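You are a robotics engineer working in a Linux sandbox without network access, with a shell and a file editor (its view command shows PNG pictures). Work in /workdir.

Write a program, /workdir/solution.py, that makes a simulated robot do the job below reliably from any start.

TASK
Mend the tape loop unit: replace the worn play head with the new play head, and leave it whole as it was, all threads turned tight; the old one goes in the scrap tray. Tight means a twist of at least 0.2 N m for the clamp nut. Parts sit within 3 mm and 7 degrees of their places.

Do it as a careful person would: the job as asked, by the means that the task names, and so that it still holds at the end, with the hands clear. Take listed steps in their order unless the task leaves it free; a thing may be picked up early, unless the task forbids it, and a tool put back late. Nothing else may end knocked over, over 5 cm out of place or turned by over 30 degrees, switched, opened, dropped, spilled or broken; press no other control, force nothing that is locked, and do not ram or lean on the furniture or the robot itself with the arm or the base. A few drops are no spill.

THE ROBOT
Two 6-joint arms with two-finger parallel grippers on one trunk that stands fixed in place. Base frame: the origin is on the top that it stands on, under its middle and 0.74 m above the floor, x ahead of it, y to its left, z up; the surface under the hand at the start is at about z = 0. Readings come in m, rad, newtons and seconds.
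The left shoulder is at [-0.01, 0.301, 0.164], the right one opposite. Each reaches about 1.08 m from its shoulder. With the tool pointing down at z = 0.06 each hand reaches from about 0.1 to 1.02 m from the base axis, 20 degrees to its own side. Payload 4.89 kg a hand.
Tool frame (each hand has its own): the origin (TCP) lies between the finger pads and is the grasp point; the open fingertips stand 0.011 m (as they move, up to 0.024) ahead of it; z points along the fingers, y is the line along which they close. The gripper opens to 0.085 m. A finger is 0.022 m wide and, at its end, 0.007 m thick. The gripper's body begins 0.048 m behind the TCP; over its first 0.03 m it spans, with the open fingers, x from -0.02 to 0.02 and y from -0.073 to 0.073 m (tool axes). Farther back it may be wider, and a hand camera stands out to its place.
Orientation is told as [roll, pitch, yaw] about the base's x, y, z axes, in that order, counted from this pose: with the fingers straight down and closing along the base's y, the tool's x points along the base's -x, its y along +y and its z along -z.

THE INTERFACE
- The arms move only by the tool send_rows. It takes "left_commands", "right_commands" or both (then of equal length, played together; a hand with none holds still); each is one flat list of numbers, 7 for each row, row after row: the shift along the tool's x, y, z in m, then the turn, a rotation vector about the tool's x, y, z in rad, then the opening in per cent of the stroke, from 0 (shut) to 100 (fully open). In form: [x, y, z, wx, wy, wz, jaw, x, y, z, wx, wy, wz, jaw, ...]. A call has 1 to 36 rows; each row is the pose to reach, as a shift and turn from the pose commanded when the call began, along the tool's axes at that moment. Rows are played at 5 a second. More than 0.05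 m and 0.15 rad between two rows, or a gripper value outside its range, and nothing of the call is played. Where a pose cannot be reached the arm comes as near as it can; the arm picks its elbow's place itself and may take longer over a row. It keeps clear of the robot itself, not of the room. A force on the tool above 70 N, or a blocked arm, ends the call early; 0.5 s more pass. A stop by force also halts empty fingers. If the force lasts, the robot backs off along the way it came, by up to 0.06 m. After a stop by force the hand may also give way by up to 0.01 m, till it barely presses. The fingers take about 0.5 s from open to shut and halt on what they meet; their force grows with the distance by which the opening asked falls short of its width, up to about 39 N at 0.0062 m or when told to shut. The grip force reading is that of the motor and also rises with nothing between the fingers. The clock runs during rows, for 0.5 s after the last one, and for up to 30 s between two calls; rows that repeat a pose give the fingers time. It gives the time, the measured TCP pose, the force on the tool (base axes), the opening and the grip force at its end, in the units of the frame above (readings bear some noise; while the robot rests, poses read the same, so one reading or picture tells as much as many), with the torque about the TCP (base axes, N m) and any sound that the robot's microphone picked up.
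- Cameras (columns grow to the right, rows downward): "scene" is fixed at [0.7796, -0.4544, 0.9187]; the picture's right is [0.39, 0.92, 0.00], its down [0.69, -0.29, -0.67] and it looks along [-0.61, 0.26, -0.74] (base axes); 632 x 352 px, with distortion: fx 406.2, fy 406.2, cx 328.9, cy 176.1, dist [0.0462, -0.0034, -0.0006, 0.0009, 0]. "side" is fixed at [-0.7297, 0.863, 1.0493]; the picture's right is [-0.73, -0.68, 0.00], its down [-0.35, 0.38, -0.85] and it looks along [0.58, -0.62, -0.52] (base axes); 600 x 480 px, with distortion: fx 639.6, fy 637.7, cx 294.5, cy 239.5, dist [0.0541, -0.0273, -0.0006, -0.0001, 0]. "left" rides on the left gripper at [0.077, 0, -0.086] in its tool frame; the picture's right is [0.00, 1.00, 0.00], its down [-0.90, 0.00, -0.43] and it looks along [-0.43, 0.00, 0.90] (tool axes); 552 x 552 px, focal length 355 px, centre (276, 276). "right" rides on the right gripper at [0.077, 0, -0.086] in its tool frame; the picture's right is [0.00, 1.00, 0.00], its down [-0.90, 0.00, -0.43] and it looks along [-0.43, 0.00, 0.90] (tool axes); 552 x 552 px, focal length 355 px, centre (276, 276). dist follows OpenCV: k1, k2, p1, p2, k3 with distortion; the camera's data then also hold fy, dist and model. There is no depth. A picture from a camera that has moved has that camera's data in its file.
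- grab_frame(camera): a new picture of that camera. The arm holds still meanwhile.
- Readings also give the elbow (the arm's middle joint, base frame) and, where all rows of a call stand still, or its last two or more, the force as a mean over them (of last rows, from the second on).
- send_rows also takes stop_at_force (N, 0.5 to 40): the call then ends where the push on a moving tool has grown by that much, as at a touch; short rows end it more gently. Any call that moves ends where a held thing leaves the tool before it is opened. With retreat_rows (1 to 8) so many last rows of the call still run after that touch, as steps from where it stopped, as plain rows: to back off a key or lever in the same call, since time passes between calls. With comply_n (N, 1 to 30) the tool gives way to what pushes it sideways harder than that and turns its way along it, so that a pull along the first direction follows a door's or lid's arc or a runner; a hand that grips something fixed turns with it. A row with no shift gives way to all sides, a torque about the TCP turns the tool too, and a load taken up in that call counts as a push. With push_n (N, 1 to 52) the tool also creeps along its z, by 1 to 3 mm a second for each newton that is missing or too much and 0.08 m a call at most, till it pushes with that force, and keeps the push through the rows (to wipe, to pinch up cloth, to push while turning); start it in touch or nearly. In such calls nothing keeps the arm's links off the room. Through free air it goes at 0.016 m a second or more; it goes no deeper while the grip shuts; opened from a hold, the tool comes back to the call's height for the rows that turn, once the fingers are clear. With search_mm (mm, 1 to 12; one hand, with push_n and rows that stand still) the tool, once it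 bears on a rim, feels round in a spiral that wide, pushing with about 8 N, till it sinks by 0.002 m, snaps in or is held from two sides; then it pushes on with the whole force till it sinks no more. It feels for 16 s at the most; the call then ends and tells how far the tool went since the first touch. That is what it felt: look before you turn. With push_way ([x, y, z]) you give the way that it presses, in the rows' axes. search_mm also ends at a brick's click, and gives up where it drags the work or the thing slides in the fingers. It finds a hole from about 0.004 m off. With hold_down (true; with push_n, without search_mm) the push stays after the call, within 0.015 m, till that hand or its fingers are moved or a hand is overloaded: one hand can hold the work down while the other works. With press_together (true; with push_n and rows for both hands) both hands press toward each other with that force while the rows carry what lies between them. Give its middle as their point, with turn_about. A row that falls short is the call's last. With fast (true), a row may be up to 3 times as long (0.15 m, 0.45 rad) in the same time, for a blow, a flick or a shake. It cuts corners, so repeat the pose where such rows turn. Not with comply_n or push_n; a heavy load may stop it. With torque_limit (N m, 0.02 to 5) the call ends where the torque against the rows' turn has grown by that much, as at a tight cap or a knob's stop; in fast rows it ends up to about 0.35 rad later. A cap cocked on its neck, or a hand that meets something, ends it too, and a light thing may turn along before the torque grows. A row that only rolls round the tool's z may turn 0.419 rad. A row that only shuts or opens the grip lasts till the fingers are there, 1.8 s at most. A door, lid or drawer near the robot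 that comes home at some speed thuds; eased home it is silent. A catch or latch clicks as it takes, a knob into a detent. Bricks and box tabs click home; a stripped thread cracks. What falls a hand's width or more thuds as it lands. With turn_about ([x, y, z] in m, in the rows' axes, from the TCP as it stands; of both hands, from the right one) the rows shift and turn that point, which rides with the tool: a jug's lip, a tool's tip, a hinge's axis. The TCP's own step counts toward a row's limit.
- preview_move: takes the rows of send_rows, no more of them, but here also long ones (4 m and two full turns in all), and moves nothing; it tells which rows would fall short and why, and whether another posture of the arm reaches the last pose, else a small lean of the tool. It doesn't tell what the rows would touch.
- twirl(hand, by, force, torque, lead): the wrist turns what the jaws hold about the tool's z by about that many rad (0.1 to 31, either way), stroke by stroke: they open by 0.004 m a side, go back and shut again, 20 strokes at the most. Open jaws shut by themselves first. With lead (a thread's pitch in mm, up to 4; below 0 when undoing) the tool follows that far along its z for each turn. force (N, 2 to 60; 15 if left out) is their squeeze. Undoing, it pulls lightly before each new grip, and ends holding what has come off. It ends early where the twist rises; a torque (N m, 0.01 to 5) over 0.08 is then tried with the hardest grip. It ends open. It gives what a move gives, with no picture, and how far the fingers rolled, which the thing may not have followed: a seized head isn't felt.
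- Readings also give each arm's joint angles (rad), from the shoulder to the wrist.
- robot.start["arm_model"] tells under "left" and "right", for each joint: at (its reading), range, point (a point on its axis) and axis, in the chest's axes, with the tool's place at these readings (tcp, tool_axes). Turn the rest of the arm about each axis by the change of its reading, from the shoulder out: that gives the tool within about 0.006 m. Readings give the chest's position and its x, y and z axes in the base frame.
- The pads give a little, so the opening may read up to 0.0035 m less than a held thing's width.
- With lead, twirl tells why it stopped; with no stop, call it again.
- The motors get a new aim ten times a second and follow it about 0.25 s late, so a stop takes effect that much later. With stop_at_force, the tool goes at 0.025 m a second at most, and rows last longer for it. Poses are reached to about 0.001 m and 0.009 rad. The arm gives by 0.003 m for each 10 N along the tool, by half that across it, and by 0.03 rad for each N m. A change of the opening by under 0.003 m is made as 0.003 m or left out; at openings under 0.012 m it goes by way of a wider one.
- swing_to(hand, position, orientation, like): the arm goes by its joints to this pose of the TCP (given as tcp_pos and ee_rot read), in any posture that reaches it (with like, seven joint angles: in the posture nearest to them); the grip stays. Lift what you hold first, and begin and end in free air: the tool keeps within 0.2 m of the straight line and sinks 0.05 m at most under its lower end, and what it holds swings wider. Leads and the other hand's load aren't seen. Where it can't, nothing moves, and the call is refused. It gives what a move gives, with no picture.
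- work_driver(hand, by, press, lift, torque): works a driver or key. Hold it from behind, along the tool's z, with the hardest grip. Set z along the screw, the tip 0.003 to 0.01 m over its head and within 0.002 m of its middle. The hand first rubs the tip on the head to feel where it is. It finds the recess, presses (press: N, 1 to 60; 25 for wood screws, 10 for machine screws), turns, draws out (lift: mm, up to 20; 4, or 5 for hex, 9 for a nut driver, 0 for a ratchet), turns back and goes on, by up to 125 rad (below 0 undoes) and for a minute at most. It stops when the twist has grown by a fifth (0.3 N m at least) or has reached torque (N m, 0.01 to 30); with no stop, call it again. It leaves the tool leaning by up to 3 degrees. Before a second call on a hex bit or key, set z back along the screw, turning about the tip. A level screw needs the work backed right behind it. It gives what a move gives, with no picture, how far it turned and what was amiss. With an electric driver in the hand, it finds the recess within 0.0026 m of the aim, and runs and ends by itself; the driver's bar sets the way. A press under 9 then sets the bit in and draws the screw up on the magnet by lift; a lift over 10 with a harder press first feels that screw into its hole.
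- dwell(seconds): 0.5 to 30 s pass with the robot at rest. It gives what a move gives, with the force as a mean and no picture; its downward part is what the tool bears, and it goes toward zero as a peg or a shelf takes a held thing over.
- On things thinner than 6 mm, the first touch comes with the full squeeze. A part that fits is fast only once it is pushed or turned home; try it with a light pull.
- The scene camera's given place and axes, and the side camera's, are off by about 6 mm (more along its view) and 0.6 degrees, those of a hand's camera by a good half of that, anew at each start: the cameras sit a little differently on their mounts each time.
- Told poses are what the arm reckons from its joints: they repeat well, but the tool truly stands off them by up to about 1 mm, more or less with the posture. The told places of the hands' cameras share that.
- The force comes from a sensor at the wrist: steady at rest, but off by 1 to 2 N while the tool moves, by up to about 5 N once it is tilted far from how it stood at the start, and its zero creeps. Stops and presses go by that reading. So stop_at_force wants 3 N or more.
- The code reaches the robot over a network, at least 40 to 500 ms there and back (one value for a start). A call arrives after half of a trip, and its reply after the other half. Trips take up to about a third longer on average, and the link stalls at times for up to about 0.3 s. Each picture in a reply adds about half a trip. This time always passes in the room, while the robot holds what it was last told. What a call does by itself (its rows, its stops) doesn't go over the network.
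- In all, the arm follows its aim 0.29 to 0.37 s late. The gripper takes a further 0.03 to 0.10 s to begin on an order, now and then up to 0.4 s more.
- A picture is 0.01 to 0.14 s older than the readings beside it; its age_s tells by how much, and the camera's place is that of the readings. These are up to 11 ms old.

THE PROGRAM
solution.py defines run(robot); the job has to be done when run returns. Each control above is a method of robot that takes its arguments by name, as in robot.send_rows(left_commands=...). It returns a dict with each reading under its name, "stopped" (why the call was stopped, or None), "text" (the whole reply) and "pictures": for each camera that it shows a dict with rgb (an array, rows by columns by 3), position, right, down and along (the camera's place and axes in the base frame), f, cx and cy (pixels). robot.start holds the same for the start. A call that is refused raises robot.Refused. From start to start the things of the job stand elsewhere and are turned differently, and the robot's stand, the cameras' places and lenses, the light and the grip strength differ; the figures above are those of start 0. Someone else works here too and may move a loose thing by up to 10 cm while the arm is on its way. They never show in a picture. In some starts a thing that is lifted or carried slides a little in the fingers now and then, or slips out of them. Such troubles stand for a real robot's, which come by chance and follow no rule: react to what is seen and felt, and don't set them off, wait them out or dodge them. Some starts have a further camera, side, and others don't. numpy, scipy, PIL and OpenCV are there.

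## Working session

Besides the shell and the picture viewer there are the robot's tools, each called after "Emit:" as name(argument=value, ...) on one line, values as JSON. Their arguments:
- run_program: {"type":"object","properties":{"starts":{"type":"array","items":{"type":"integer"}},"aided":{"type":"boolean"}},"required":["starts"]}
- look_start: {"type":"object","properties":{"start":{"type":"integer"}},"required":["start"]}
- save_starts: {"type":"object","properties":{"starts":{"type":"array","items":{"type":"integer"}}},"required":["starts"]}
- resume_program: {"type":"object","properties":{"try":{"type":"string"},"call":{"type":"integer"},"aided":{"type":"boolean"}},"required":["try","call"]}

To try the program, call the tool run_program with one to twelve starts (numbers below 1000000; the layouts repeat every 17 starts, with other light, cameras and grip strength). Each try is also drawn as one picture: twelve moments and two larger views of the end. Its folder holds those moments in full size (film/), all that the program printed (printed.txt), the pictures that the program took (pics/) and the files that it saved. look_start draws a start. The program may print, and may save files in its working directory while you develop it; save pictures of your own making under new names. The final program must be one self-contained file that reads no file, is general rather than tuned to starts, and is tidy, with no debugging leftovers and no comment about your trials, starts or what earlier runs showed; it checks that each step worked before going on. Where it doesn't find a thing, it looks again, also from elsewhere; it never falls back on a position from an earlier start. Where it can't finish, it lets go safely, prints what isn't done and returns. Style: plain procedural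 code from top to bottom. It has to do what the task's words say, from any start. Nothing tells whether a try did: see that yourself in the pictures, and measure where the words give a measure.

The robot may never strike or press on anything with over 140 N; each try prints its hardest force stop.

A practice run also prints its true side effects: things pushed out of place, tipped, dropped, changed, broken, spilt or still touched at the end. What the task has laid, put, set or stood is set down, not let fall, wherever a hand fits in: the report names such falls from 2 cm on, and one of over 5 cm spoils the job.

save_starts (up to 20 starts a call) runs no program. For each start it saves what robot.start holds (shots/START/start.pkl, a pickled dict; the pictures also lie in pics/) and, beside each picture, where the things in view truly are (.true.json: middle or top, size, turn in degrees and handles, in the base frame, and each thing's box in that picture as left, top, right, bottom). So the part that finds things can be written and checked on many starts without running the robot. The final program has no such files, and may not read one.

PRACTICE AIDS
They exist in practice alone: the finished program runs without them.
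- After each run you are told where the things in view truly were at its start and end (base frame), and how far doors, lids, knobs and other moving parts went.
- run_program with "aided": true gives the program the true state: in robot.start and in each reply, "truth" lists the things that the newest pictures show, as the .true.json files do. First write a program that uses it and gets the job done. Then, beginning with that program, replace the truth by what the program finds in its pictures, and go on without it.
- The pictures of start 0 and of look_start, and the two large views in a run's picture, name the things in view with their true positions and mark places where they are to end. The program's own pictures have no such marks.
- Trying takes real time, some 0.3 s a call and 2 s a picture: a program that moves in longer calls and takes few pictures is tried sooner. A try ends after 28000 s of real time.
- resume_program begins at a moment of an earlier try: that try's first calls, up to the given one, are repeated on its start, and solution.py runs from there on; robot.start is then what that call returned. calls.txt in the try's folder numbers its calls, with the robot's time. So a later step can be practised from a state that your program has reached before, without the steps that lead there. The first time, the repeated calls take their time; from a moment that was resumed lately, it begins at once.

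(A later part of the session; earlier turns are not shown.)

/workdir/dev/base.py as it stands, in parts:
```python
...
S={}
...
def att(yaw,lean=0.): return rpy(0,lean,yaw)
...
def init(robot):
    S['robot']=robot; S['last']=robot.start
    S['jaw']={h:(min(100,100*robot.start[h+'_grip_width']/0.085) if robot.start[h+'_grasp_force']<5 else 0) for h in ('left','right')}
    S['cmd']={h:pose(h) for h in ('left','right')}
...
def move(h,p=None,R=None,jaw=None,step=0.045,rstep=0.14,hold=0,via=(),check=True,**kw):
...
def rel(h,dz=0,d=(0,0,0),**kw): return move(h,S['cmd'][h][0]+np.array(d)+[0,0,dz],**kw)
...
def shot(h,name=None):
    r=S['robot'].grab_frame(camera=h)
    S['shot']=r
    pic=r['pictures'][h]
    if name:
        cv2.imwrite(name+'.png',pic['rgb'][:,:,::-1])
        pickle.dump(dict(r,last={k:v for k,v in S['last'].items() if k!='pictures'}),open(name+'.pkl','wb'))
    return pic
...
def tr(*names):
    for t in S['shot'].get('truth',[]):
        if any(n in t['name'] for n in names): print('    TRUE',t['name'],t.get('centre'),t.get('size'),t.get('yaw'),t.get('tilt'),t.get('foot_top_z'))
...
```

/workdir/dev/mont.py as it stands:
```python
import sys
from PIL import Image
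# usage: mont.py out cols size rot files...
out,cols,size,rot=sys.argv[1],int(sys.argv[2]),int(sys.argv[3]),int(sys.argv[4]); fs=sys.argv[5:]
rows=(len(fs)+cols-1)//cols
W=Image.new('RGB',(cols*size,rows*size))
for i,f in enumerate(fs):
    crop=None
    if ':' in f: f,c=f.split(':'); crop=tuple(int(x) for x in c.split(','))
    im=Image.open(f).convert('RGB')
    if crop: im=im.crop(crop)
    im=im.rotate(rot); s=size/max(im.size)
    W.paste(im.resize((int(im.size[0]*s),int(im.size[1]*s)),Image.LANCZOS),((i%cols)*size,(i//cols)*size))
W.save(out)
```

```bash
cd /workdir; cut -c1-190 runs/009_start0/printed.txt; python dev/mont.py tmp/m.png 4 480 180 runs/009_start0/{w_above,w_open,w_shut,w_12,w_30,w_sock,w_end}.png
```

```text
l mv [205.8, -144.5, 170.6] err [-0.4, 0.3, 0.6] [0, 7, 1] F [-0.6, -0.5, -0.8] T [0.08, -0.11, -0.02] w 0.0292 0.0 t 307.0 
l mv [186.2, -144.5, 140.1] err [0.0, 0.3, 0.1] [0, 5, 0] F [-0.3, -0.3, 0.3] T [0.05, -0.06, 0.02] w 0.0292 0.0 t 308.0 
l mv [186.0, -144.6, 140.2] err [-0.2, 0.5, 0.3] [4, 0, 0] F [0.1, 0.1, -0.2] T [0.0, -0.01, 0.01] w 0.0292 0.1 t 309.0 
l mv [185.9, -144.7, 140.2] err [-0.5, 0.6, 0.5] [-1, -2, 1] F [0.5, -0.1, -0.1] T [0.03, 0.05, 0.01] w 0.0292 0.0 t 310.1 
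l mv [186.8, -145.0, 139.9] err [0.1, 0.4, 0.4] [-1, 5, 1] F [0.2, 0.1, -0.1] T [0.01, 0.01, 0.01] w 0.0292 0.1 t 311.1 
l mv [185.9, -144.6, 115.7] err [-0.3, 0.2, -0.3] [0, 7, 0] F [-0.2, 0.0, -0.1] T [-0.01, -0.06, 0.01] w 0.0292 0.0 t 312.8 
l mv [185.9, -144.7, 115.9] err [-0.6, 0.3, -0.4] [3, 1, 0] F [-0.4, -0.2, -0.5] T [0.05, -0.07, 0.0] w 0.0292 0.0 t 313.8 
l mv [186.5, -145.1, 117.0] err [-0.3, 0.0, 0.6] [-2, -1, 1] F [0.0, -0.1, -0.6] T [0.02, -0.01, 0.0] w 0.0292 0.0 t 314.8 
l mv [186.6, -145.2, 115.7] err [0.1, -0.4, 0.3] [-2, 6, 1] F [-0.3, -0.1, 0.1] T [0.01, -0.07, 0.0] w 0.0292 0.0 t 315.8 
l mv [186.6, -145.3, 115.8] err [0.1, -0.5, 0.4] [5, 1, 1] F [-0.2, 0.0, 0.2] T [0.02, -0.08, -0.01] w 0.018 38.6 t 317.3 
f 1 l mv [186.8, -144.5, 115.7] err [-0.7, 0.2, 0.3] [3, 2, 1] F [-1.0, -1.2, -0.3] T [-0.06, -0.07, 0.0] w 0.018 38.7 t 318.9 
f 2 l mv [187.2, -144.6, 115.8] err [-1.3, 0.1, 0.4] [7, 4, 1] F [-2.7, 0.9, 0.1] T [0.02, 0.01, 0.01] w 0.018 38.6 t 320.3 
f 3 l mv [187.3, -144.5, 115.8] err [-2.2, 0.1, 0.4] [1, 9, 1] F [-7.3, -0.1, 0.6] T [-0.03, 0.12, 0.03] w 0.018 38.8 t 321.7 
f 0 l mv [186.4, -144.4, 115.8] err [-0.1, 0.4, 0.4] [0, -1, 1] F [0.2, -2.0, -0.3] T [0.0, -0.13, -0.01] w 0.018 38.2 t 323.1 
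f -1 l mv [185.7, -144.6, 115.9] err [0.2, 0.3, 0.5] [3, -3, 0] F [2.1, 0.9, 0.0] T [0.07, -0.14, -0.02] w 0.018 38.6 t 324.5 
f -2 l mv [185.6, -144.7, 115.9] err [1.1, 0.2, 0.5] [3, -4, 0] F [3.5, 1.3, 0.1] T [0.06, -0.2, -0.02] w 0.018 38.4 t 325.9 
f -3 l mv [185.5, -144.6, 115.9] err [2.0, 0.4, 0.5] [2, -8, 2] F [6.2, 0.2, -0.4] T [0.03, -0.24, -0.01] w 0.018 38.7 t 327.2 
f 0 l mv [185.7, -144.6, 115.8] err [-0.8, 0.2, 0.4] [2, -1, 1] F [1.0, -0.4, -0.2] T [0.08, -0.07, -0.01] w 0.018 38.7 t 328.6 
l 1 l mv [185.9, -144.3, 115.9] err [-0.5, -0.5, 0.5] [-2, 3, 1] F [-0.9, -2.8, -0.3] T [-0.01, -0.04, 0.0] w 0.018 39.7 t 330.1 
l 2 l mv [186.0, -144.2, 116.0] err [-0.4, -1.4, 0.6] [-9, 0, 1] F [0.5, -7.6, -0.5] T [-0.13, -0.04, 0.01] w 0.018 38.8 t 331.4 
l 3 l mv [186.1, -144.2, 116.1] err [-0.2, -2.4, 0.7] [-9, 0, 1] F [0.4, -7.2, -0.8] T [-0.16, -0.04, 0.0] w 0.018 38.7 t 332.8 
l 0 l mv [186.1, -144.6, 115.8] err [-0.4, 0.2, 0.4] [1, 1, 1] F [0.0, -0.8, -0.9] T [0.03, -0.06, 0.0] w 0.018 38.5 t 334.2 
l -1 l mv [186.6, -145.7, 115.7] err [0.0, 0.1, 0.3] [1, 1, 1] F [-0.4, 0.5, 0.0] T [0.06, -0.09, 0.0] w 0.018 38.8 t 335.7 
l -2 l mv [186.5, -145.8, 115.8] err [-0.1, 1.0, 0.4] [5, -1, 3] F [0.7, 3.1, -0.1] T [0.14, -0.06, 0.01] w 0.018 39.2 t 337.1 
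l -3 l mv [186.6, -146.0, 115.8] err [-0.1, 1.8, 0.4] [10, 2, 3] F [-0.8, 7.5, 0.9] T [0.25, -0.04, 0.01] w 0.018 38.5 t 338.4 
l 0 l mv [186.0, -144.7, 115.6] err [-0.5, 0.1, 0.2] [2, 1, 1] F [-0.3, 0.0, 0.1] T [0.0, -0.08, -0.02] w 0.018 38.8 t 339.8 
l mv [185.9, -144.5, 116.8] err [-0.6, 0.3, 0.4] [2, 1, 1] F [-0.1, -0.1, 0.0] T [0.03, -0.05, 0.0] w 0.018 38.8 t 340.8 
l mv [186.2, -144.6, 117.5] err [-0.3, 0.2, 0.1] [2, 1, 1] F [-0.3, -0.3, -0.6] T [0.06, -0.09, 0.01] w 0.018 38.5 t 341.8 
l mv [186.1, -144.4, 118.5] err [-0.4, 0.4, 0.1] [2, 1, 1] F [-0.4, -0.2, -0.6] T [0.05, -0.09, 0.0] w 0.018 38.4 t 342.9 
l mv [186.1, -144.7, 119.6] err [-0.4, 0.1, 0.2] [2, 1, 1] F [-0.4, 0.1, -0.4] T [0.0, -0.1, 0.0] w 0.018 38.8 t 343.9 
l mv [186.0, -144.6, 120.4] err [-0.5, 0.2, -0.0] [2, 1, 1] F [-0.4, -0.2, -0.7] T [0.04, -0.1, -0.01] w 0.018 38.8 t 344.9 
l mv [185.9, -144.7, 121.5] err [-0.6, 0.1, 0.1] [2, 1, 1] F [0.1, 0.2, -0.5] T [-0.01, -0.01, 0.0] w 0.018 38.6 t 345.9 
l mv [186.0, -144.7, 122.2] err [-0.5, 0.1, -0.2] [2, 1, 1] F [0.4, 0.0, -0.5] T [0.01, 0.03, -0.01] w 0.018 38.4 t 346.9 
l mv [186.1, -144.7, 123.3] err [-0.4, 0.1, -0.1] [2, 1, 1] F [-0.2, -0.2, -0.7] T [0.04, -0.05, -0.02] w 0.018 38.9 t 347.9 
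l mv [186.0, -144.7, 124.2] err [-0.5, 0.1, -0.2] [2, 1, 1] F [0.0, 0.1, -0.4] T [0.02, -0.04, -0.02] w 0.018 38.9 t 348.9 
l mv [185.7, -144.7, 125.3] err [-0.8, 0.1, -0.1] [2, 1, 1] F [-0.5, 0.3, -0.6] T [-0.02, -0.11, -0.02] w 0.018 39.1 t 349.9 
l mv [186.0, -144.4, 126.2] err [-0.5, 0.4, -0.2] [2, 1, 1] F [-0.3, 0.3, -0.3] T [-0.03, -0.09, -0.01] w 0.018 38.4 t 350.9 
l mv [186.1, -144.9, 127.6] err [-0.4, -0.1, 0.2] [2, 1, 1] F [-0.4, 0.2, -0.6] T [0.0, -0.09, -0.01] w 0.018 39.0 t 351.9 
    TRUE tape loop unit [0.196, -0.108, 0.066] [0.3, 0.18, 0.132] -86.0 0 [0.0, 0.132]
    TRUE worn play head [0.186, -0.145, 0.103] [0.018, 0.022, 0.03] -86.0 0 [0.088, 0.118]
l mv [186.0, -144.6, 145.3] err [-0.5, 0.2, -0.1] [2, 1, 1] F [-0.5, 0.2, -1.1] T [0.0, -0.09, -0.01] w 0.018 39.1 t 353.4 
    TRUE tape loop unit [0.196, -0.108, 0.066] [0.3, 0.18, 0.132] -86.0 0 [0.0, 0.132]
    TRUE worn play head [0.186, -0.145, 0.121] [0.018, 0.022, 0.03] -86.0 0 [0.106, 0.136]
l mv [216.5, -144.5, 145.4] err [0.0, 0.3, -0.0] [2, 1, 1] F [0.0, 0.3, -0.6] T [-0.02, 0.0, 0.01] w 0.018 38.9 t 355.3 
l mv [186.4, -144.5, 130.4] err [-0.1, 0.3, -0.0] [2, 1, 1] F [-0.2, 0.6, -0.6] T [-0.06, -0.04, 0.02] w 0.018 38.9 t 357.2 
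TRY 0
l mv [186.4, -144.4, 129.4] err [-0.1, 0.4, -0.0] [2, 1, 1] F [-0.4, 0.3, -0.5] T [-0.02, -0.07, 0.01] w 0.018 39.1 t 358.2 
l mv [186.3, -144.8, 115.9] err [-0.2, 0.0, 1.5] [2, 1, 1] F [-0.5, 0.4, 2.5] T [0.05, -0.05, 0.01] w 0.018 39.5 t 360.6 
l mv [186.3, -144.8, 115.9] err [-0.2, 0.0, 1.5] [2, 1, 1] F [-0.8, -0.1, 2.4] T [0.07, -0.1, 0.02] w 0.018 39.1 t 362.1 
l mv [186.3, -144.3, 129.0] err [-0.2, 0.5, 0.6] [2, 1, 1] F [-0.5, 0.4, -0.9] T [-0.03, -0.08, 0.01] w 0.018 39.0 t 363.5 
TRY f
l mv [187.3, -145.3, 129.7] err [-0.2, -0.6, 0.3] [2, 1, 1] F [-0.5, 0.2, -0.5] T [-0.01, -0.07, 0.0] w 0.018 38.7 t 364.5 
l mv [187.2, -144.9, 116.0] err [-0.3, -0.2, 1.6] [2, 1, 1] F [-0.5, 0.7, 2.6] T [0.03, -0.04, 0.01] w 0.018 38.3 t 366.9 
l mv [187.2, -145.0, 116.0] err [-0.3, -0.3, 1.6] [2, 1, 1] F [-0.2, 0.2, 2.3] T [0.06, -0.01, 0.01] w 0.018 38.7 t 368.3 
l mv [187.0, -144.7, 128.9] err [-0.5, 0.0, 0.5] [2, 1, 1] F [-0.4, 0.2, -1.1] T [-0.01, -0.07, -0.01] w 0.018 38.9 t 369.7 
TRY f2
l mv [188.4, -144.6, 129.6] err [-0.1, 0.1, 0.2] [2, 1, 1] F [-0.1, 0.3, -0.5] T [-0.02, -0.03, -0.02] w 0.018 39.0 t 370.7 
l mv [187.6, -144.4, 123.5] err [-0.9, 0.3, 9.1] [2, 2, 1] F [-0.9, -0.1, -0.1] T [0.03, -0.02, 0.03] w 0.018 38.7 t 372.6 ["stopped in row 6 (left hand): the force on the tool changed by as
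l mv [188.4, -144.7, 124.1] err [0.8, -0.3, 0.6] [0, 0, 0] F [-2.8, 0.4, 0.8] T [-0.01, 0.02, 0.03] w 0.018 39.0 t 374.0 
l mv [188.6, -144.7, 138.1] err [1.0, -0.3, 0.6] [0, -1, 0] F [-0.2, 0.4, -0.4] T [-0.03, -0.05, -0.01] w 0.018 39.2 t 375.4 
TRY -f2
l mv [185.2, -145.5, 130.2] err [0.7, -0.6, 0.8] [0, -1, 0] F [0.2, 0.0, -0.4] T [0.01, 0.01, 0.02] w 0.018 39.3 t 376.4 
l mv [185.9, -145.3, 123.0] err [1.4, -0.4, 8.6] [0, -3, 0] F [1.1, -0.4, -0.8] T [0.08, -0.09, -0.02] w 0.018 38.5 t 378.3 ["stopped in row 6 (left hand): the force on the tool changed by a
l mv [185.7, -145.4, 123.5] err [-0.2, -0.1, 0.5] [0, 2, 0] F [0.5, -0.5, -0.3] T [0.08, -0.02, -0.01] w 0.018 38.5 t 379.7 
l mv [185.3, -145.2, 137.2] err [-0.6, 0.1, 0.2] [0, 2, 0] F [-0.7, 0.1, -0.3] T [-0.01, -0.12, -0.01] w 0.018 38.7 t 381.1 
TRY l
l mv [185.9, -143.4, 130.3] err [-0.5, 0.4, 0.9] [0, 2, 0] F [-0.8, -0.2, -0.1] T [0.03, -0.13, -0.01] w 0.018 38.6 t 382.2 
l mv [185.8, -143.3, 124.7] err [-0.6, 0.5, 10.3] [0, 2, 0] F [-0.3, 0.4, 0.9] T [-0.06, -0.09, 0.0] w 0.018 38.8 t 383.9 ["stopped in row 6 (left hand): the force on the tool changed by as 
l mv [185.8, -143.3, 124.7] err [0.0, 0.0, 0.0] [0, 0, 0] F [-0.2, 0.3, 0.4] T [-0.01, -0.06, 0.01] w 0.018 38.7 t 385.4 
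l mv [185.8, -143.2, 138.4] err [0.0, 0.1, -0.3] [0, 0, 0] F [0.0, 0.1, -0.6] T [0.01, -0.02, 0.0] w 0.018 38.8 t 386.8 
TRY l2
l mv [186.0, -143.2, 129.5] err [-0.4, -0.4, 0.1] [0, 0, 0] F [-0.4, 0.2, -0.3] T [-0.01, -0.07, 0.01] w 0.018 38.6 t 387.8 
l mv [186.7, -144.2, 123.5] err [0.3, -1.4, 9.1] [-4, 0, 0] F [0.2, -1.9, 0.5] T [-0.01, 0.0, -0.01] w 0.018 38.6 t 389.7 ["stopped in row 6 (left hand): the force on the tool changed by as 
l mv [186.8, -143.8, 124.2] err [0.1, 0.4, 0.7] [2, 0, 0] F [-0.1, -2.2, 1.2] T [0.02, 0.03, -0.01] w 0.018 38.7 t 391.1 
l mv [186.0, -143.0, 137.0] err [-0.7, 1.2, -0.5] [3, 0, 0] F [-0.6, 0.0, -1.3] T [0.01, -0.08, 0.0] w 0.018 39.2 t 392.5 
TRY -l2
l mv [186.4, -146.0, 129.9] err [-0.2, 0.8, 0.5] [3, 0, 0] F [0.0, 0.1, -0.4] T [0.0, -0.01, 0.0] w 0.018 38.5 t 393.5 
l mv [186.2, -145.8, 115.6] err [-0.4, 1.0, 1.2] [3, 0, 0] F [-0.8, 0.7, 2.9] T [0.0, -0.09, 0.0] w 0.018 39.2 t 395.9 
l mv [186.2, -145.8, 115.6] err [-0.4, 1.0, 1.2] [3, 0, 0] F [-0.6, 0.6, 2.8] T [0.02, -0.06, 0.0] w 0.018 39.6 t 397.3 
l mv [186.2, -145.7, 128.2] err [-0.4, 1.1, -0.2] [3, 0, 0] F [-0.2, 0.2, -0.5] T [-0.04, -0.05, -0.01] w 0.018 38.4 t 398.7 
    TRUE tape loop unit [0.196, -0.108, 0.066] [0.3, 0.18, 0.132] -86.0 0 [0.0, 0.132]
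    TRUE worn play head [0.186, -0.146, 0.104] [0.018, 0.022, 0.03] -86.0 0 [0.089, 0.119]
```

View /workdir/tmp/m.png

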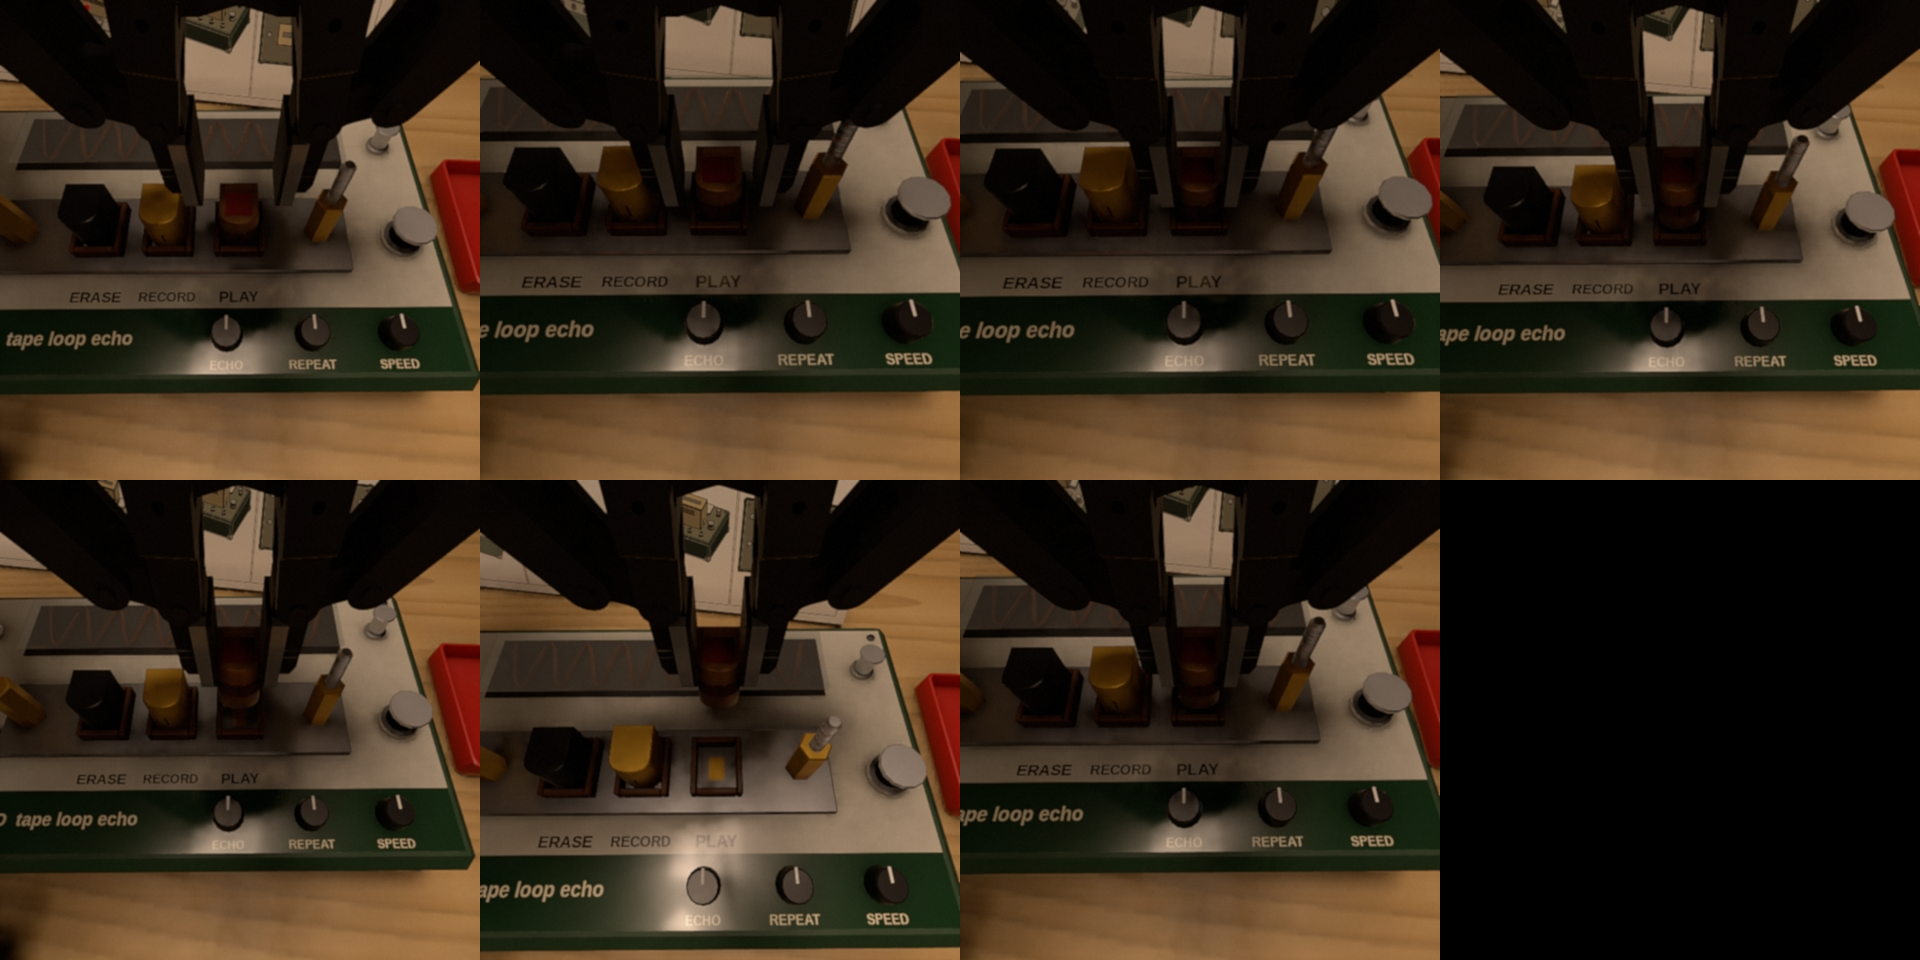

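```bash
cd /workdir; cat > dev/zoom.py <<'EOF'
import sys,pickle,numpy as np,cv2
# usage: zoom.py out cols size half_m name files.pkl...
out,cols,size,half,name=sys.argv[1],int(sys.argv[2]),int(sys.argv[3]),float(sys.argv[4]),sys.argv[5]; fs=sys.argv[6:]
ims=[]
for f in fs:
    d=pickle.load(open(f,'rb')); p=list(d['pictures'].values())[0]
    if ',' in name: c=np.array([float(x) for x in name.split(',')])
    else:
        t=[t for t in d['truth'] if t['name']==name]
        if not t: continue
        c=np.array(t[0]['centre'])
    v=c-p['position']; z=v@p['along']; x=p['cx']+p['f']*(v@p['right'])/z; y=p['cy']+p['f']*(v@p['down'])/z
    s=size/(2*half*p['f']/z)
    M=np.array([[-s,0,size/2+s*x],[0,-s,size/2+s*y]])
    im=cv2.warpAffine(p['rgb'][:,:,::-1],M,(size,size),flags=cv2.INTER_CUBIC)
    g=np.percentile(im,99.5); im=(255*(np.clip(im/max(g,1),0,1))**0.8).astype(np.uint8)
    cv2.putText(im,f.replace('runs/','').replace('.pkl',''),(3,14),0,0.45,(0,255,0),1)
    ims.append(im)
while len(ims)%cols: ims.append(np.zeros_like(ims[0]))
cv2.imwrite(out,np.vstack([np.hstack(ims[i:i+cols]) for i in range(0,len(ims),cols)]))
EOF
python dev/zoom.py tmp/m.png 5 380 0.035 "new play head" runs/003_start0/new_*.pkl runs/008_start{3,11,2,8}/hd?.pkl
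```

```text
(no output)
```

View /workdir/tmp/m.png

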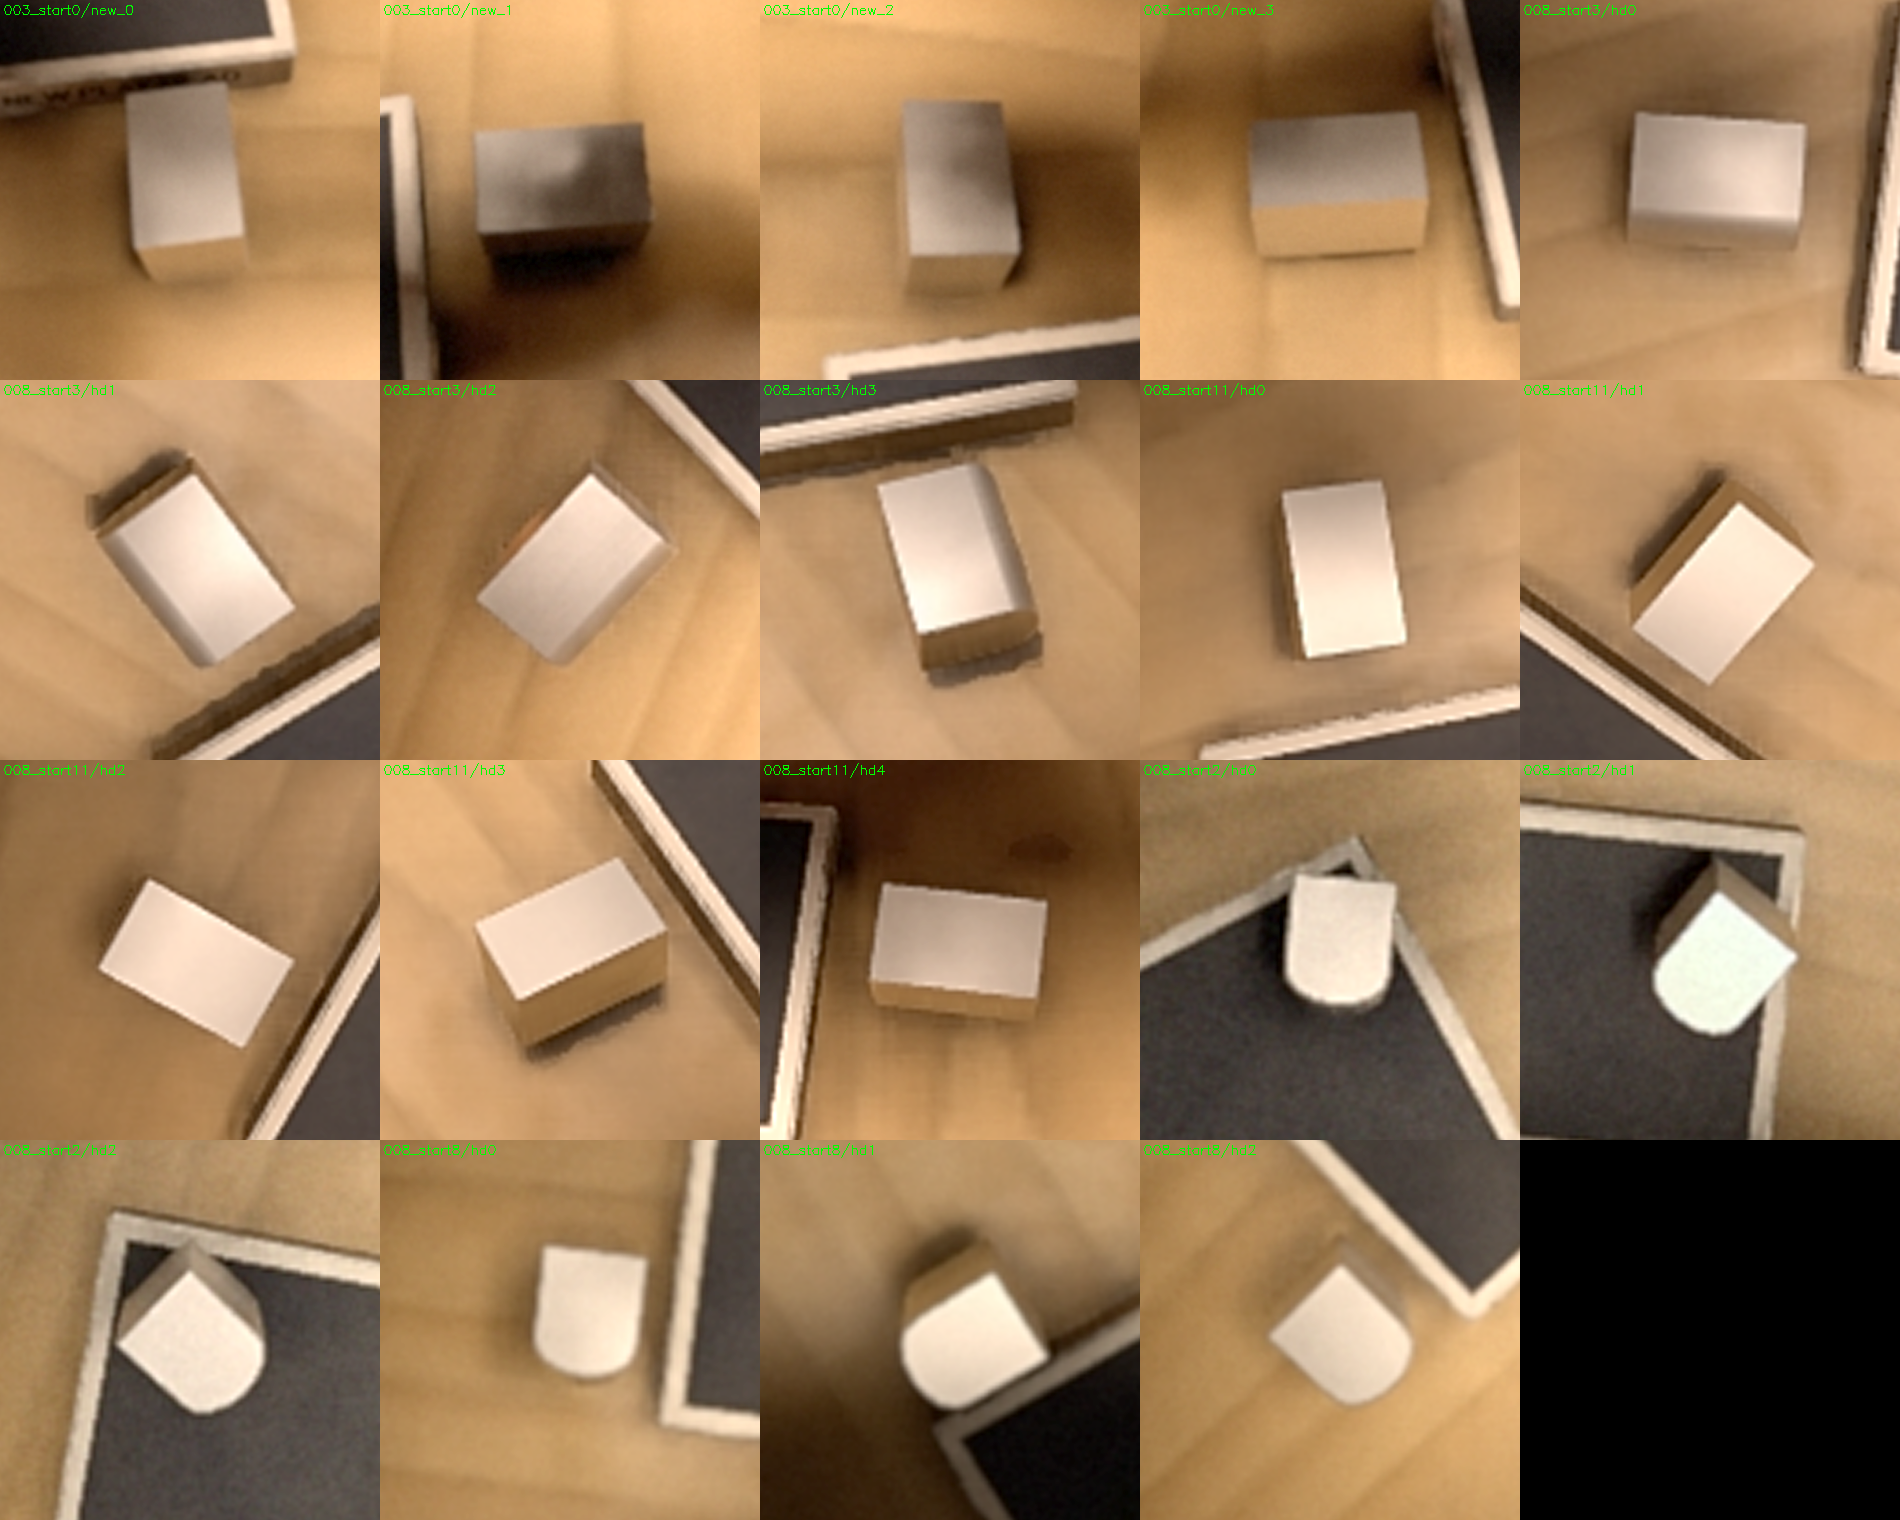

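```bash
cd /workdir; tail -2 runs/009_start0/calls.txt; grep -n "stopped" runs/007_start0/printed.txt | cut -c1-150; grep -n -B1 -A3 "w 0.0288 38.7 t 269\|w 0.018 " runs/007_start0/printed.txt | head -30 | cut -c1-150; head -22 runs/007_start0/printed.txt | cut -c1-170
cat > dev/e9.py <<'EOF'
def wiggle(h,R,amp=(0.002,0.004)):
    p0=S['cmd'][h][0].copy()
    for name,d in (('x',R@[1,0,0]),('y',R@[0,1,0])):
        for s in (amp[0],amp[1],-amp[0],-amp[1],0):
            print(name,s,end=' '); move(h,p0+d*s,check=False,hold=2)
def run(robot):
    init(robot); h='left'
    yaw=np.radians(4); R=att(yaw); Ru=att(yaw-np.pi/2); Rz=att(0)
    c=np.array([0.1862,-0.145,0])
    move(h,c+[0.0025,0.0015,0.127],R,check=False)
    print('SEARCH head')
    r=move(h,hold=3,push_n=6,search_mm=4,check=False); print(r['text'])
    move(h,jaw=34,hold=1); rel(h,0.06); shot(h,'h_in'); tr('worn')
    move(h,[0.53,0.2395,0.08],Rz,jaw=55,via=[([0.25,0,0.2],Rz),([0.53,0.24,0.2],Rz)])
    move(h,[0.53,0.2395,0.0234],step=0.015); move(h,jaw=0)
    c=np.array([0.1836,-0.1092,0])
    move(h,c+[0,0,0.14],Ru,via=[([0.53,0.24,0.2],Rz),([0.3,0.15,0.2],Ru),(c+[0,0,0.2],Ru)]); shot(h,'s_above')
    move(h,c+[0,0,0.117],stop_at_force=4,step=0.003)
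    wiggle(h,Ru)
    move(h,c+[0.0025,0.0025,0.133],via=[(c+[0,0,0.133],None)],check=False)
    print('SEARCH shield')
    r=move(h,hold=3,push_n=6,search_mm=4,check=False); print(r['text'])
    move(h,jaw=55,hold=1); rel(h,0.06); shot(h,'s_in'); tr('shield')
    move(h,[0.31,0.1305,0.06],Ru,jaw=45,via=[([0.31,0.13,0.2],Ru)])
    move(h,[0.31,0.1305,0.0255],step=0.015); move(h,jaw=0)
    move(h,c+[0,0,0.162],Ru,via=[([0.31,0.13,0.2],Ru),(c+[0,0,0.2],Ru)]); shot(h,'b_above')
    move(h,c+[0,0,0.130],stop_at_force=4,step=0.003); shot(h,'b_down')
    wiggle(h,Ru)
    move(h,c+[0.0015,0.002,0.160],via=[(c+[0,0,0.160],None)],step=0.01,check=False)
    print('SEARCH bar')
    r=move(h,hold=3,push_n=6,search_mm=4,check=False); print(r['text'])
    shot(h,'b_search'); tr('bar')
EOF
cat dev/base.py dev/e9.py > solution.py
```

```text
306 398.7 s send_rows
307 398.9 s grab_frame
19:l mv [470.1, 330.2, 55.5] err [0.1, 0.2, 6.5] [2, 0, 2] F [0.6, -0.3, -0.8] T [0.07, 0.05, 0.01] w 0.052 38.6 t 30.4 ["stopped in row 6 (left hand)
83:l mv [359.5, 220.4, 26.3] err [-0.5, 0.4, 6.3] [-2, 4, -5] F [-0.1, -0.6, 0.1] T [0.11, -0.05, 0.01] w 0.0248 38.7 t 126.4 ["stopped in row 6 (left
147:l mv [410.3, 220.4, 25.2] err [0.3, 0.4, 5.2] [2, -5, 2] F [-0.7, 0.1, 1.1] T [-0.01, -0.09, 0.01] w 0.0244 38.4 t 225.8 ["stopped in row 7 (left 
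162:l mv [309.6, 130.2, 25.9] err [-0.4, 0.2, 6.9] [-2, 4, 4] F [-0.5, 0.2, 0.7] T [0.02, -0.04, 0.01] w 0.018 38.2 t 252.3 ["stopped in row 6 (left h
183:l mv [530.0, 239.5, 23.4] err [0.0, -0.5, 5.4] [-2, -5, -3] F [-0.3, 0.5, 1.2] T [0.0, -0.05, 0.01] w 0.0288 38.5 t 284.1 ["stopped in row 7 (left
153-l mv [184.3, -109.7, 134.0] err [0.3, -0.7, 1.0] [0, 3, 2] F [-0.4, 0.0, -0.1] T [0.01, -0.07, 0.02] w 0.0424 0.0 t 239.1 
154:l mv [184.2, -109.6, 134.2] err [0.2, -0.6, 1.2] [0, 3, 2] F [-0.8, -0.5, 0.2] T [0.05, -0.14, 0.01] w 0.018 38.8 t 240.9 
155:l mv [184.2, -109.3, 136.4] err [0.2, -0.3, 0.4] [0, 3, 2] F [0.2, -0.3, -1.2] T [0.07, 0.01, 0.01] w 0.018 39.1 t 242.1 
156:l mv [184.1, -109.4, 139.7] err [0.1, -0.4, 0.7] [0, 3, 2] F [-0.1, -0.5, -1.1] T [0.1, -0.04, 0.01] w 0.018 39.0 t 243.2 
157:l mv [184.3, -109.5, 149.7] err [0.3, -0.5, 0.7] [0, 3, 2] F [-0.1, -0.3, -1.3] T [0.03, -0.03, -0.03] w 0.018 39.1 t 244.2 
158:l mv [184.3, -109.3, 189.7] err [0.3, -0.3, 0.7] [0, 3, 2] F [-0.2, -0.8, -1.5] T [0.13, -0.05, 0.02] w 0.018 38.7 t 245.9 
159-    TRUE clamp bar [0.184, -0.109, 0.168] [0.178, 0.018, 0.009] -86.0 0 [0.164, 0.173]
160:l mv [250.0, 99.4, 200.4] err [0.0, -0.6, 0.4] [0, 3, 2] F [-0.2, -0.3, -0.8] T [0.08, -0.07, 0.0] w 0.018 39.0 t 248.0 
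161:l mv [309.7, 130.5, 33.6] err [-0.3, 0.5, 0.6] [0, 3, 2] F [-0.3, 0.0, -1.1] T [0.02, -0.05, 0.02] w 0.018 38.5 t 250.2 
162:l mv [309.6, 130.2, 25.9] err [-0.4, 0.2, 6.9] [-2, 4, 4] F [-0.5, 0.2, 0.7] T [0.02, -0.04, 0.01] w 0.018 38.2 t 252.3 ["stopped in row 6 (left h
163-l mv [309.6, 130.2, 25.9] err [0.0, 0.0, 0.0] [0, 0, 0] F [-0.2, -0.2, 0.1] T [0.06, -0.03, 0.0] w 0.038 0.0 t 254.1 
164-l mv [309.3, 130.5, 75.9] err [-0.3, 0.3, 0.0] [0, 0, 0] F [-0.1, 0.0, -0.7] T [0.01, -0.03, -0.01] w 0.038 0.1 t 255.4 
165-l mv [309.4, 129.5, 199.9] err [-0.6, -0.5, -0.1] [2, -5, -5] F [-0.5, -0.2, -0.7] T [0.05, -0.09, -0.01] w 0.038 0.0 t 257.3 
--
170-l mv [183.4, -109.4, 119.8] err [-0.6, -0.4, -0.2] [-4, -1, -2] F [-0.1, 0.2, -0.4] T [-0.02, -0.03, 0.0] w 0.0512 0.0 t 268.4 
171:l mv [183.4, -109.4, 119.9] err [-0.6, -0.4, -0.1] [-4, -1, -2] F [-0.2, 0.1, -0.1] T [-0.01, -0.05, 0.0] w 0.0288 38.7 t 269.8 
172-l mv [183.1, -109.2, 122.4] err [-0.9, -0.2, -0.6] [-4, -1, -2] F [-0.1, -0.3, -0.9] T [0.06, -0.03, -0.01] w 0.0288 39.4 t 271.0 
173-l mv [183.3, -109.2, 125.2] err [-0.7, -0.2, -0.8] [-4, -1, -2] F [0.1, -0.1, -0.8] T [0.03, -0.01, -0.02] w 0.0288 38.6 t 272.0 
174-l mv [183.4, -109.4, 135.7] err [-0.6, -0.4, -0.3] [-4, -1, -2] F [-0.2, -0.2, -1.2] T [0.05, -0.05, -0.02] w 0.0288 39.3 t 273.0 
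r mv [-0.8, -235.8, 599.8] err [-0.8, -0.8, -0.2] [0, -5, 1] F [-0.1, -0.4, 0.1] T [0.05, -0.01, 0.0] w 0.0852 0.1 t 5.0 
[1.136, -0.503, 0.0, 1.182, 0.679, 1.576, -0.065] [-0.033, -0.603, 0.5361]
l mv [280.3, -0.0, 400.4] err [0.3, -0.0, 0.4] [0, -2, 0] F [0.1, -0.3, -0.4] T [0.08, 0.0, -0.01] w 0.0852 0.0 t 7.7 
tray 0 every row is in reach
tray -45 every row is in reach
tray -90 every row is in reach
tray -135 every row is in reach
tray 45 every row is in reach
l mv [184.0, -108.8, 165.0] err [0.0, 0.2, 0.0] [3, 0, 2] F [0.2, -0.3, -0.6] T [0.08, 0.01, 0.02] w 0.0852 0.1 t 12.2 
l mv [184.5, -109.1, 127.0] err [0.5, -0.1, 0.0] [3, 0, 4] F [-0.3, -0.5, -0.3] T [0.09, -0.05, 0.01] w 0.0852 0.1 t 13.8 
l mv [183.9, -109.1, 127.6] err [-0.1, -0.1, 0.6] [2, 2, 2] F [-2.1, -4.5, 0.1] T [0.11, -0.14, -0.08] w 0.052 37.8 t 15.9 
l mv [183.9, -109.1, 127.6] err [-0.1, -0.1, -1.4] [2, 2, 2] F [-0.8, -2.3, -5.4] T [0.06, -0.3, -0.16] w 0.052 38.9 t 16.9 
l mv [183.9, -109.1, 127.6] err [-0.1, -0.1, -3.4] [2, 2, 2] F [0.0, -2.2, -11.5] T [-0.02, 0.07, -0.06] w 0.052 38.3 t 17.9 
l mv [184.4, -108.8, 133.6] err [0.4, 0.2, 0.6] [2, 2, 2] F [-0.4, -0.1, -1.3] T [0.03, -0.08, 0.0] w 0.052 38.3 t 18.9 ['heard: pop']
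l mv [184.4, -108.6, 135.0] err [0.4, 0.4, 0.0] [2, 2, 2] F [-0.2, -0.4, -1.0] T [0.09, -0.05, 0.0] w 0.052 38.5 t 19.9 
l mv [184.0, -108.3, 210.4] err [0.0, 0.7, 0.4] [2, 2, 2] F [-0.3, -0.4, -1.5] T [0.09, -0.05, -0.01] w 0.052 38.2 t 21.9 
l mv [279.6, 200.1, 210.0] err [-0.4, 0.1, 0.0] [2, 1, 4] F [-0.5, -0.5, -1.2] T [0.09, -0.1, -0.01] w 0.052 38.6 t 24.4 
l mv [469.7, 330.3, 63.5] err [-0.3, 0.3, 0.5] [3, -2, 2] F [0.2, 0.0, -0.9] T [0.02, 0.03, 0.02] w 0.052 38.4 t 28.4 
l mv [470.1, 330.2, 55.5] err [0.1, 0.2, 6.5] [2, 0, 2] F [0.6, -0.3, -0.8] T [0.07, 0.05, 0.01] w 0.052 38.6 t 30.4 ["stopped in row 6 (left hand): the force on the tool
l mv [470.0, 330.2, 55.3] err [-0.1, 0.0, -0.2] [0, 0, 0] F [0.6, -0.3, -0.4] T [0.05, 0.07, 0.0] w 0.0852 0.2 t 32.3 
l mv [469.5, 330.4, 105.1] err [-0.6, 0.2, -0.4] [0, 0, 0] F [-0.2, -0.5, -0.4] T [0.06, -0.04, 0.01] w 0.0852 0.0 t 33.7 
l mv [469.7, 330.0, 200.0] err [-0.3, 0.0, 0.0] [2, 0, 2] F [0.3, -0.2, 0.2] T [0.04, 0.06, -0.02] w 0.0852 0.0 t 35.5 
```

Emit:
resume_program(try="009_start0", call=307, aided=true)

```text
start 0: the program ran to its end; ended at 518 s after 60 calls; force stops 0; side effects: echo bar is still touched; picture: runs/010_start0/film.png
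truly, at the start (base frame, m): tape loop unit middle [0.196, -0.108, 0.066], turned -86.0 degrees; new play head middle [0.16, 0.183, 0.011], turned -86.0 degrees; head cover middle [0.184, -0.109, 0.105], turned -86.0 degrees; echo scrap top [0.24, -0.363, 0.004], turned -89.0 degrees; echo leaflet middle [0.463, -0.039, 0.133], turned -94.0 degrees; red kids t-shirt middle [0.452, -0.618, 0.044], its own corners (two of the hem, then the upper outer ends) [[0.446, -0.558, 0.01], [0.46, -0.619, 0.006], [0.349, -0.661, 0.005], [0.534, -0.571, 0.005]], the middle of its top edge [0.422, -0.663, 0.009], 16% lying open; merch bin middle [0.44, -0.613, 0.043], turned -90.0 degrees
truly, at the end (base frame, m): tape loop unit middle [0.192, -0.111, 0.066], turned -86.0 degrees; erase head middle [0.178, -0.075, 0.091], turned -86.0 degrees; record head middle [0.18, -0.111, 0.091], turned -86.0 degrees; new play head middle [0.16, 0.183, 0.011], turned -86.0 degrees; head shield middle [0.534, 0.214, 0.006], turned -39.0 degrees; clamp bar middle [0.181, -0.111, 0.113], turned -85.0 degrees; clamp nut middle [0.359, 0.22, 0.007], turned 63.0 degrees; clamp nut middle [0.411, 0.221, 0.007], turned 78.0 degrees; head cover middle [0.47, 0.33, 0.033], turned 0.0 degrees; worn play head middle [0.183, -0.147, 0.091], turned -86.0 degrees; echo scrap top [0.24, -0.363, 0.004], turned -89.0 degrees; scrap tray middle [0.24, -0.363, 0.011], turned -89.0 degrees; echo leaflet middle [0.468, -0.05, 0.133], turned -94.0 degrees; spare head pad middle [0.22, 0.2, 0.006], turned -83.0 degrees
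 157.4] err [-0.8, 0.1, -0.3] [1, 0, 0] F [-0.4, -0.2, -0.1] T [0.02, -0.05, -0.02] w 0.018 38.8 t 498.2 
x 0 l mv [183.8, -109.8, 157.6] err [-0.1, -0.6, -0.1] [1, 0, 0] F [-0.4, 0.1, 0.4] T [-0.01, -0.09, 0.01] w 0.018 39.0 t 499.6 
y 0.002 l mv [185.2, -109.1, 157.4] err [-0.7, -0.0, -0.3] [0, 0, -1] F [0.5, -0.2, 0.1] T [0.0, 0.0, 0.04] w 0.018 39.3 t 501.0 
y 0.004 l mv [187.4, -108.7, 157.4] err [-0.5, 0.2, -0.3] [0, 0, -1] F [0.0, 0.3, 0.2] T [-0.04, -0.01, 0.01] w 0.018 38.7 t 502.4 
y -0.002 l mv [181.6, -109.0, 157.4] err [-0.3, 0.3, -0.3] [0, 0, -1] F [-0.4, 0.5, 0.1] T [-0.09, -0.06, 0.0] w 0.018 38.8 t 503.8 
y -0.004 l mv [179.2, -110.1, 157.3] err [-0.7, -0.6, -0.4] [2, -1, -1] F [-0.2, 0.4, -0.2] T [-0.08, -0.04, 0.0] w 0.018 38.7 t 505.2 
y 0 l mv [183.5, -109.1, 157.5] err [-0.4, 0.1, -0.2] [2, -1, -1] F [-0.3, 0.5, 0.1] T [-0.09, -0.03, -0.01] w 0.018 39.4 t 506.6 
l mv [184.3, -107.2, 159.4] err [-0.8, 0.0, -0.6] [2, -1, -1] F [-0.6, -0.8, -0.7] T [0.13, -0.12, 0.01] w 0.018 39.1 t 507.8 
SEARCH bar
l mv [180.8, -110.7, 133.2] err [-4.3, -3.5, -26.8] [-4, 2, 9] F [-0.5, 0.3, 0.2] T [-0.09, -0.07, 0.02] w 0.018 38.8 t 518.1 ['the left tool went since the first touch: [-0.0036, -0.0034, -0.0243]', 'stopped in row 4 (left hand): it sank and bears again, or is held from two sides; the commanded pose is now the measured one']
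time: 518.1
left_tcp_pos: [0.1808, -0.1107, 0.1332]
left_ee_rot: [-0.002, -0.011, -1.49]
left_force: [-0.5, 0.3, 0.2]
left_mean force: [-0.41, -0.17, 3.74]
left_ft_torque: [-0.09, -0.07, 0.02]
left_grip_width: 0.018
left_grasp_force: 38.8
left_joint angles: [1.096, 0.215, 0.0, 1.904, 2.129, 1.566, -0.396]
left_elbow: [0.0949, 0.3359, 0.579]
right_tcp_pos: [-0.0007, -0.2361, 0.5998]
right_ee_rot: [-0.003, -0.002, 1.2]
right_force: [-0.6, 0.1, -0.2]
right_mean force: [-0.56, -0.01, -0.13]
right_ft_torque: [0.02, -0.08, -0.01]
right_grip_width: 0.0852
right_grasp_force: 0.0
right_joint angles: [1.133, -0.504, 0.0, 1.182, 0.679, 1.574, -0.068]
right_elbow: [-0.0331, -0.6031, 0.5361]
left joints allow a turn about the tool's z of: [2.618, -3.316]
the left tool went since the first touch: [-0.0036, -0.0034, -0.0243]
chest position: [-0.0, -0.0001, 0.164]
chest axes: [[1.0, 0.0, 0.0], [0.0, 1.0, 0.0], [0.0, 0.0, 1.0]]
stopped in row 4 (left hand): it sank and bears again, or is held from two sides; the commanded pose is now the measured one
    TRUE clamp bar [0.181, -0.111, 0.113] [0.178, 0.018, 0.009] -85.0 0 [0.108, 0.117]
```

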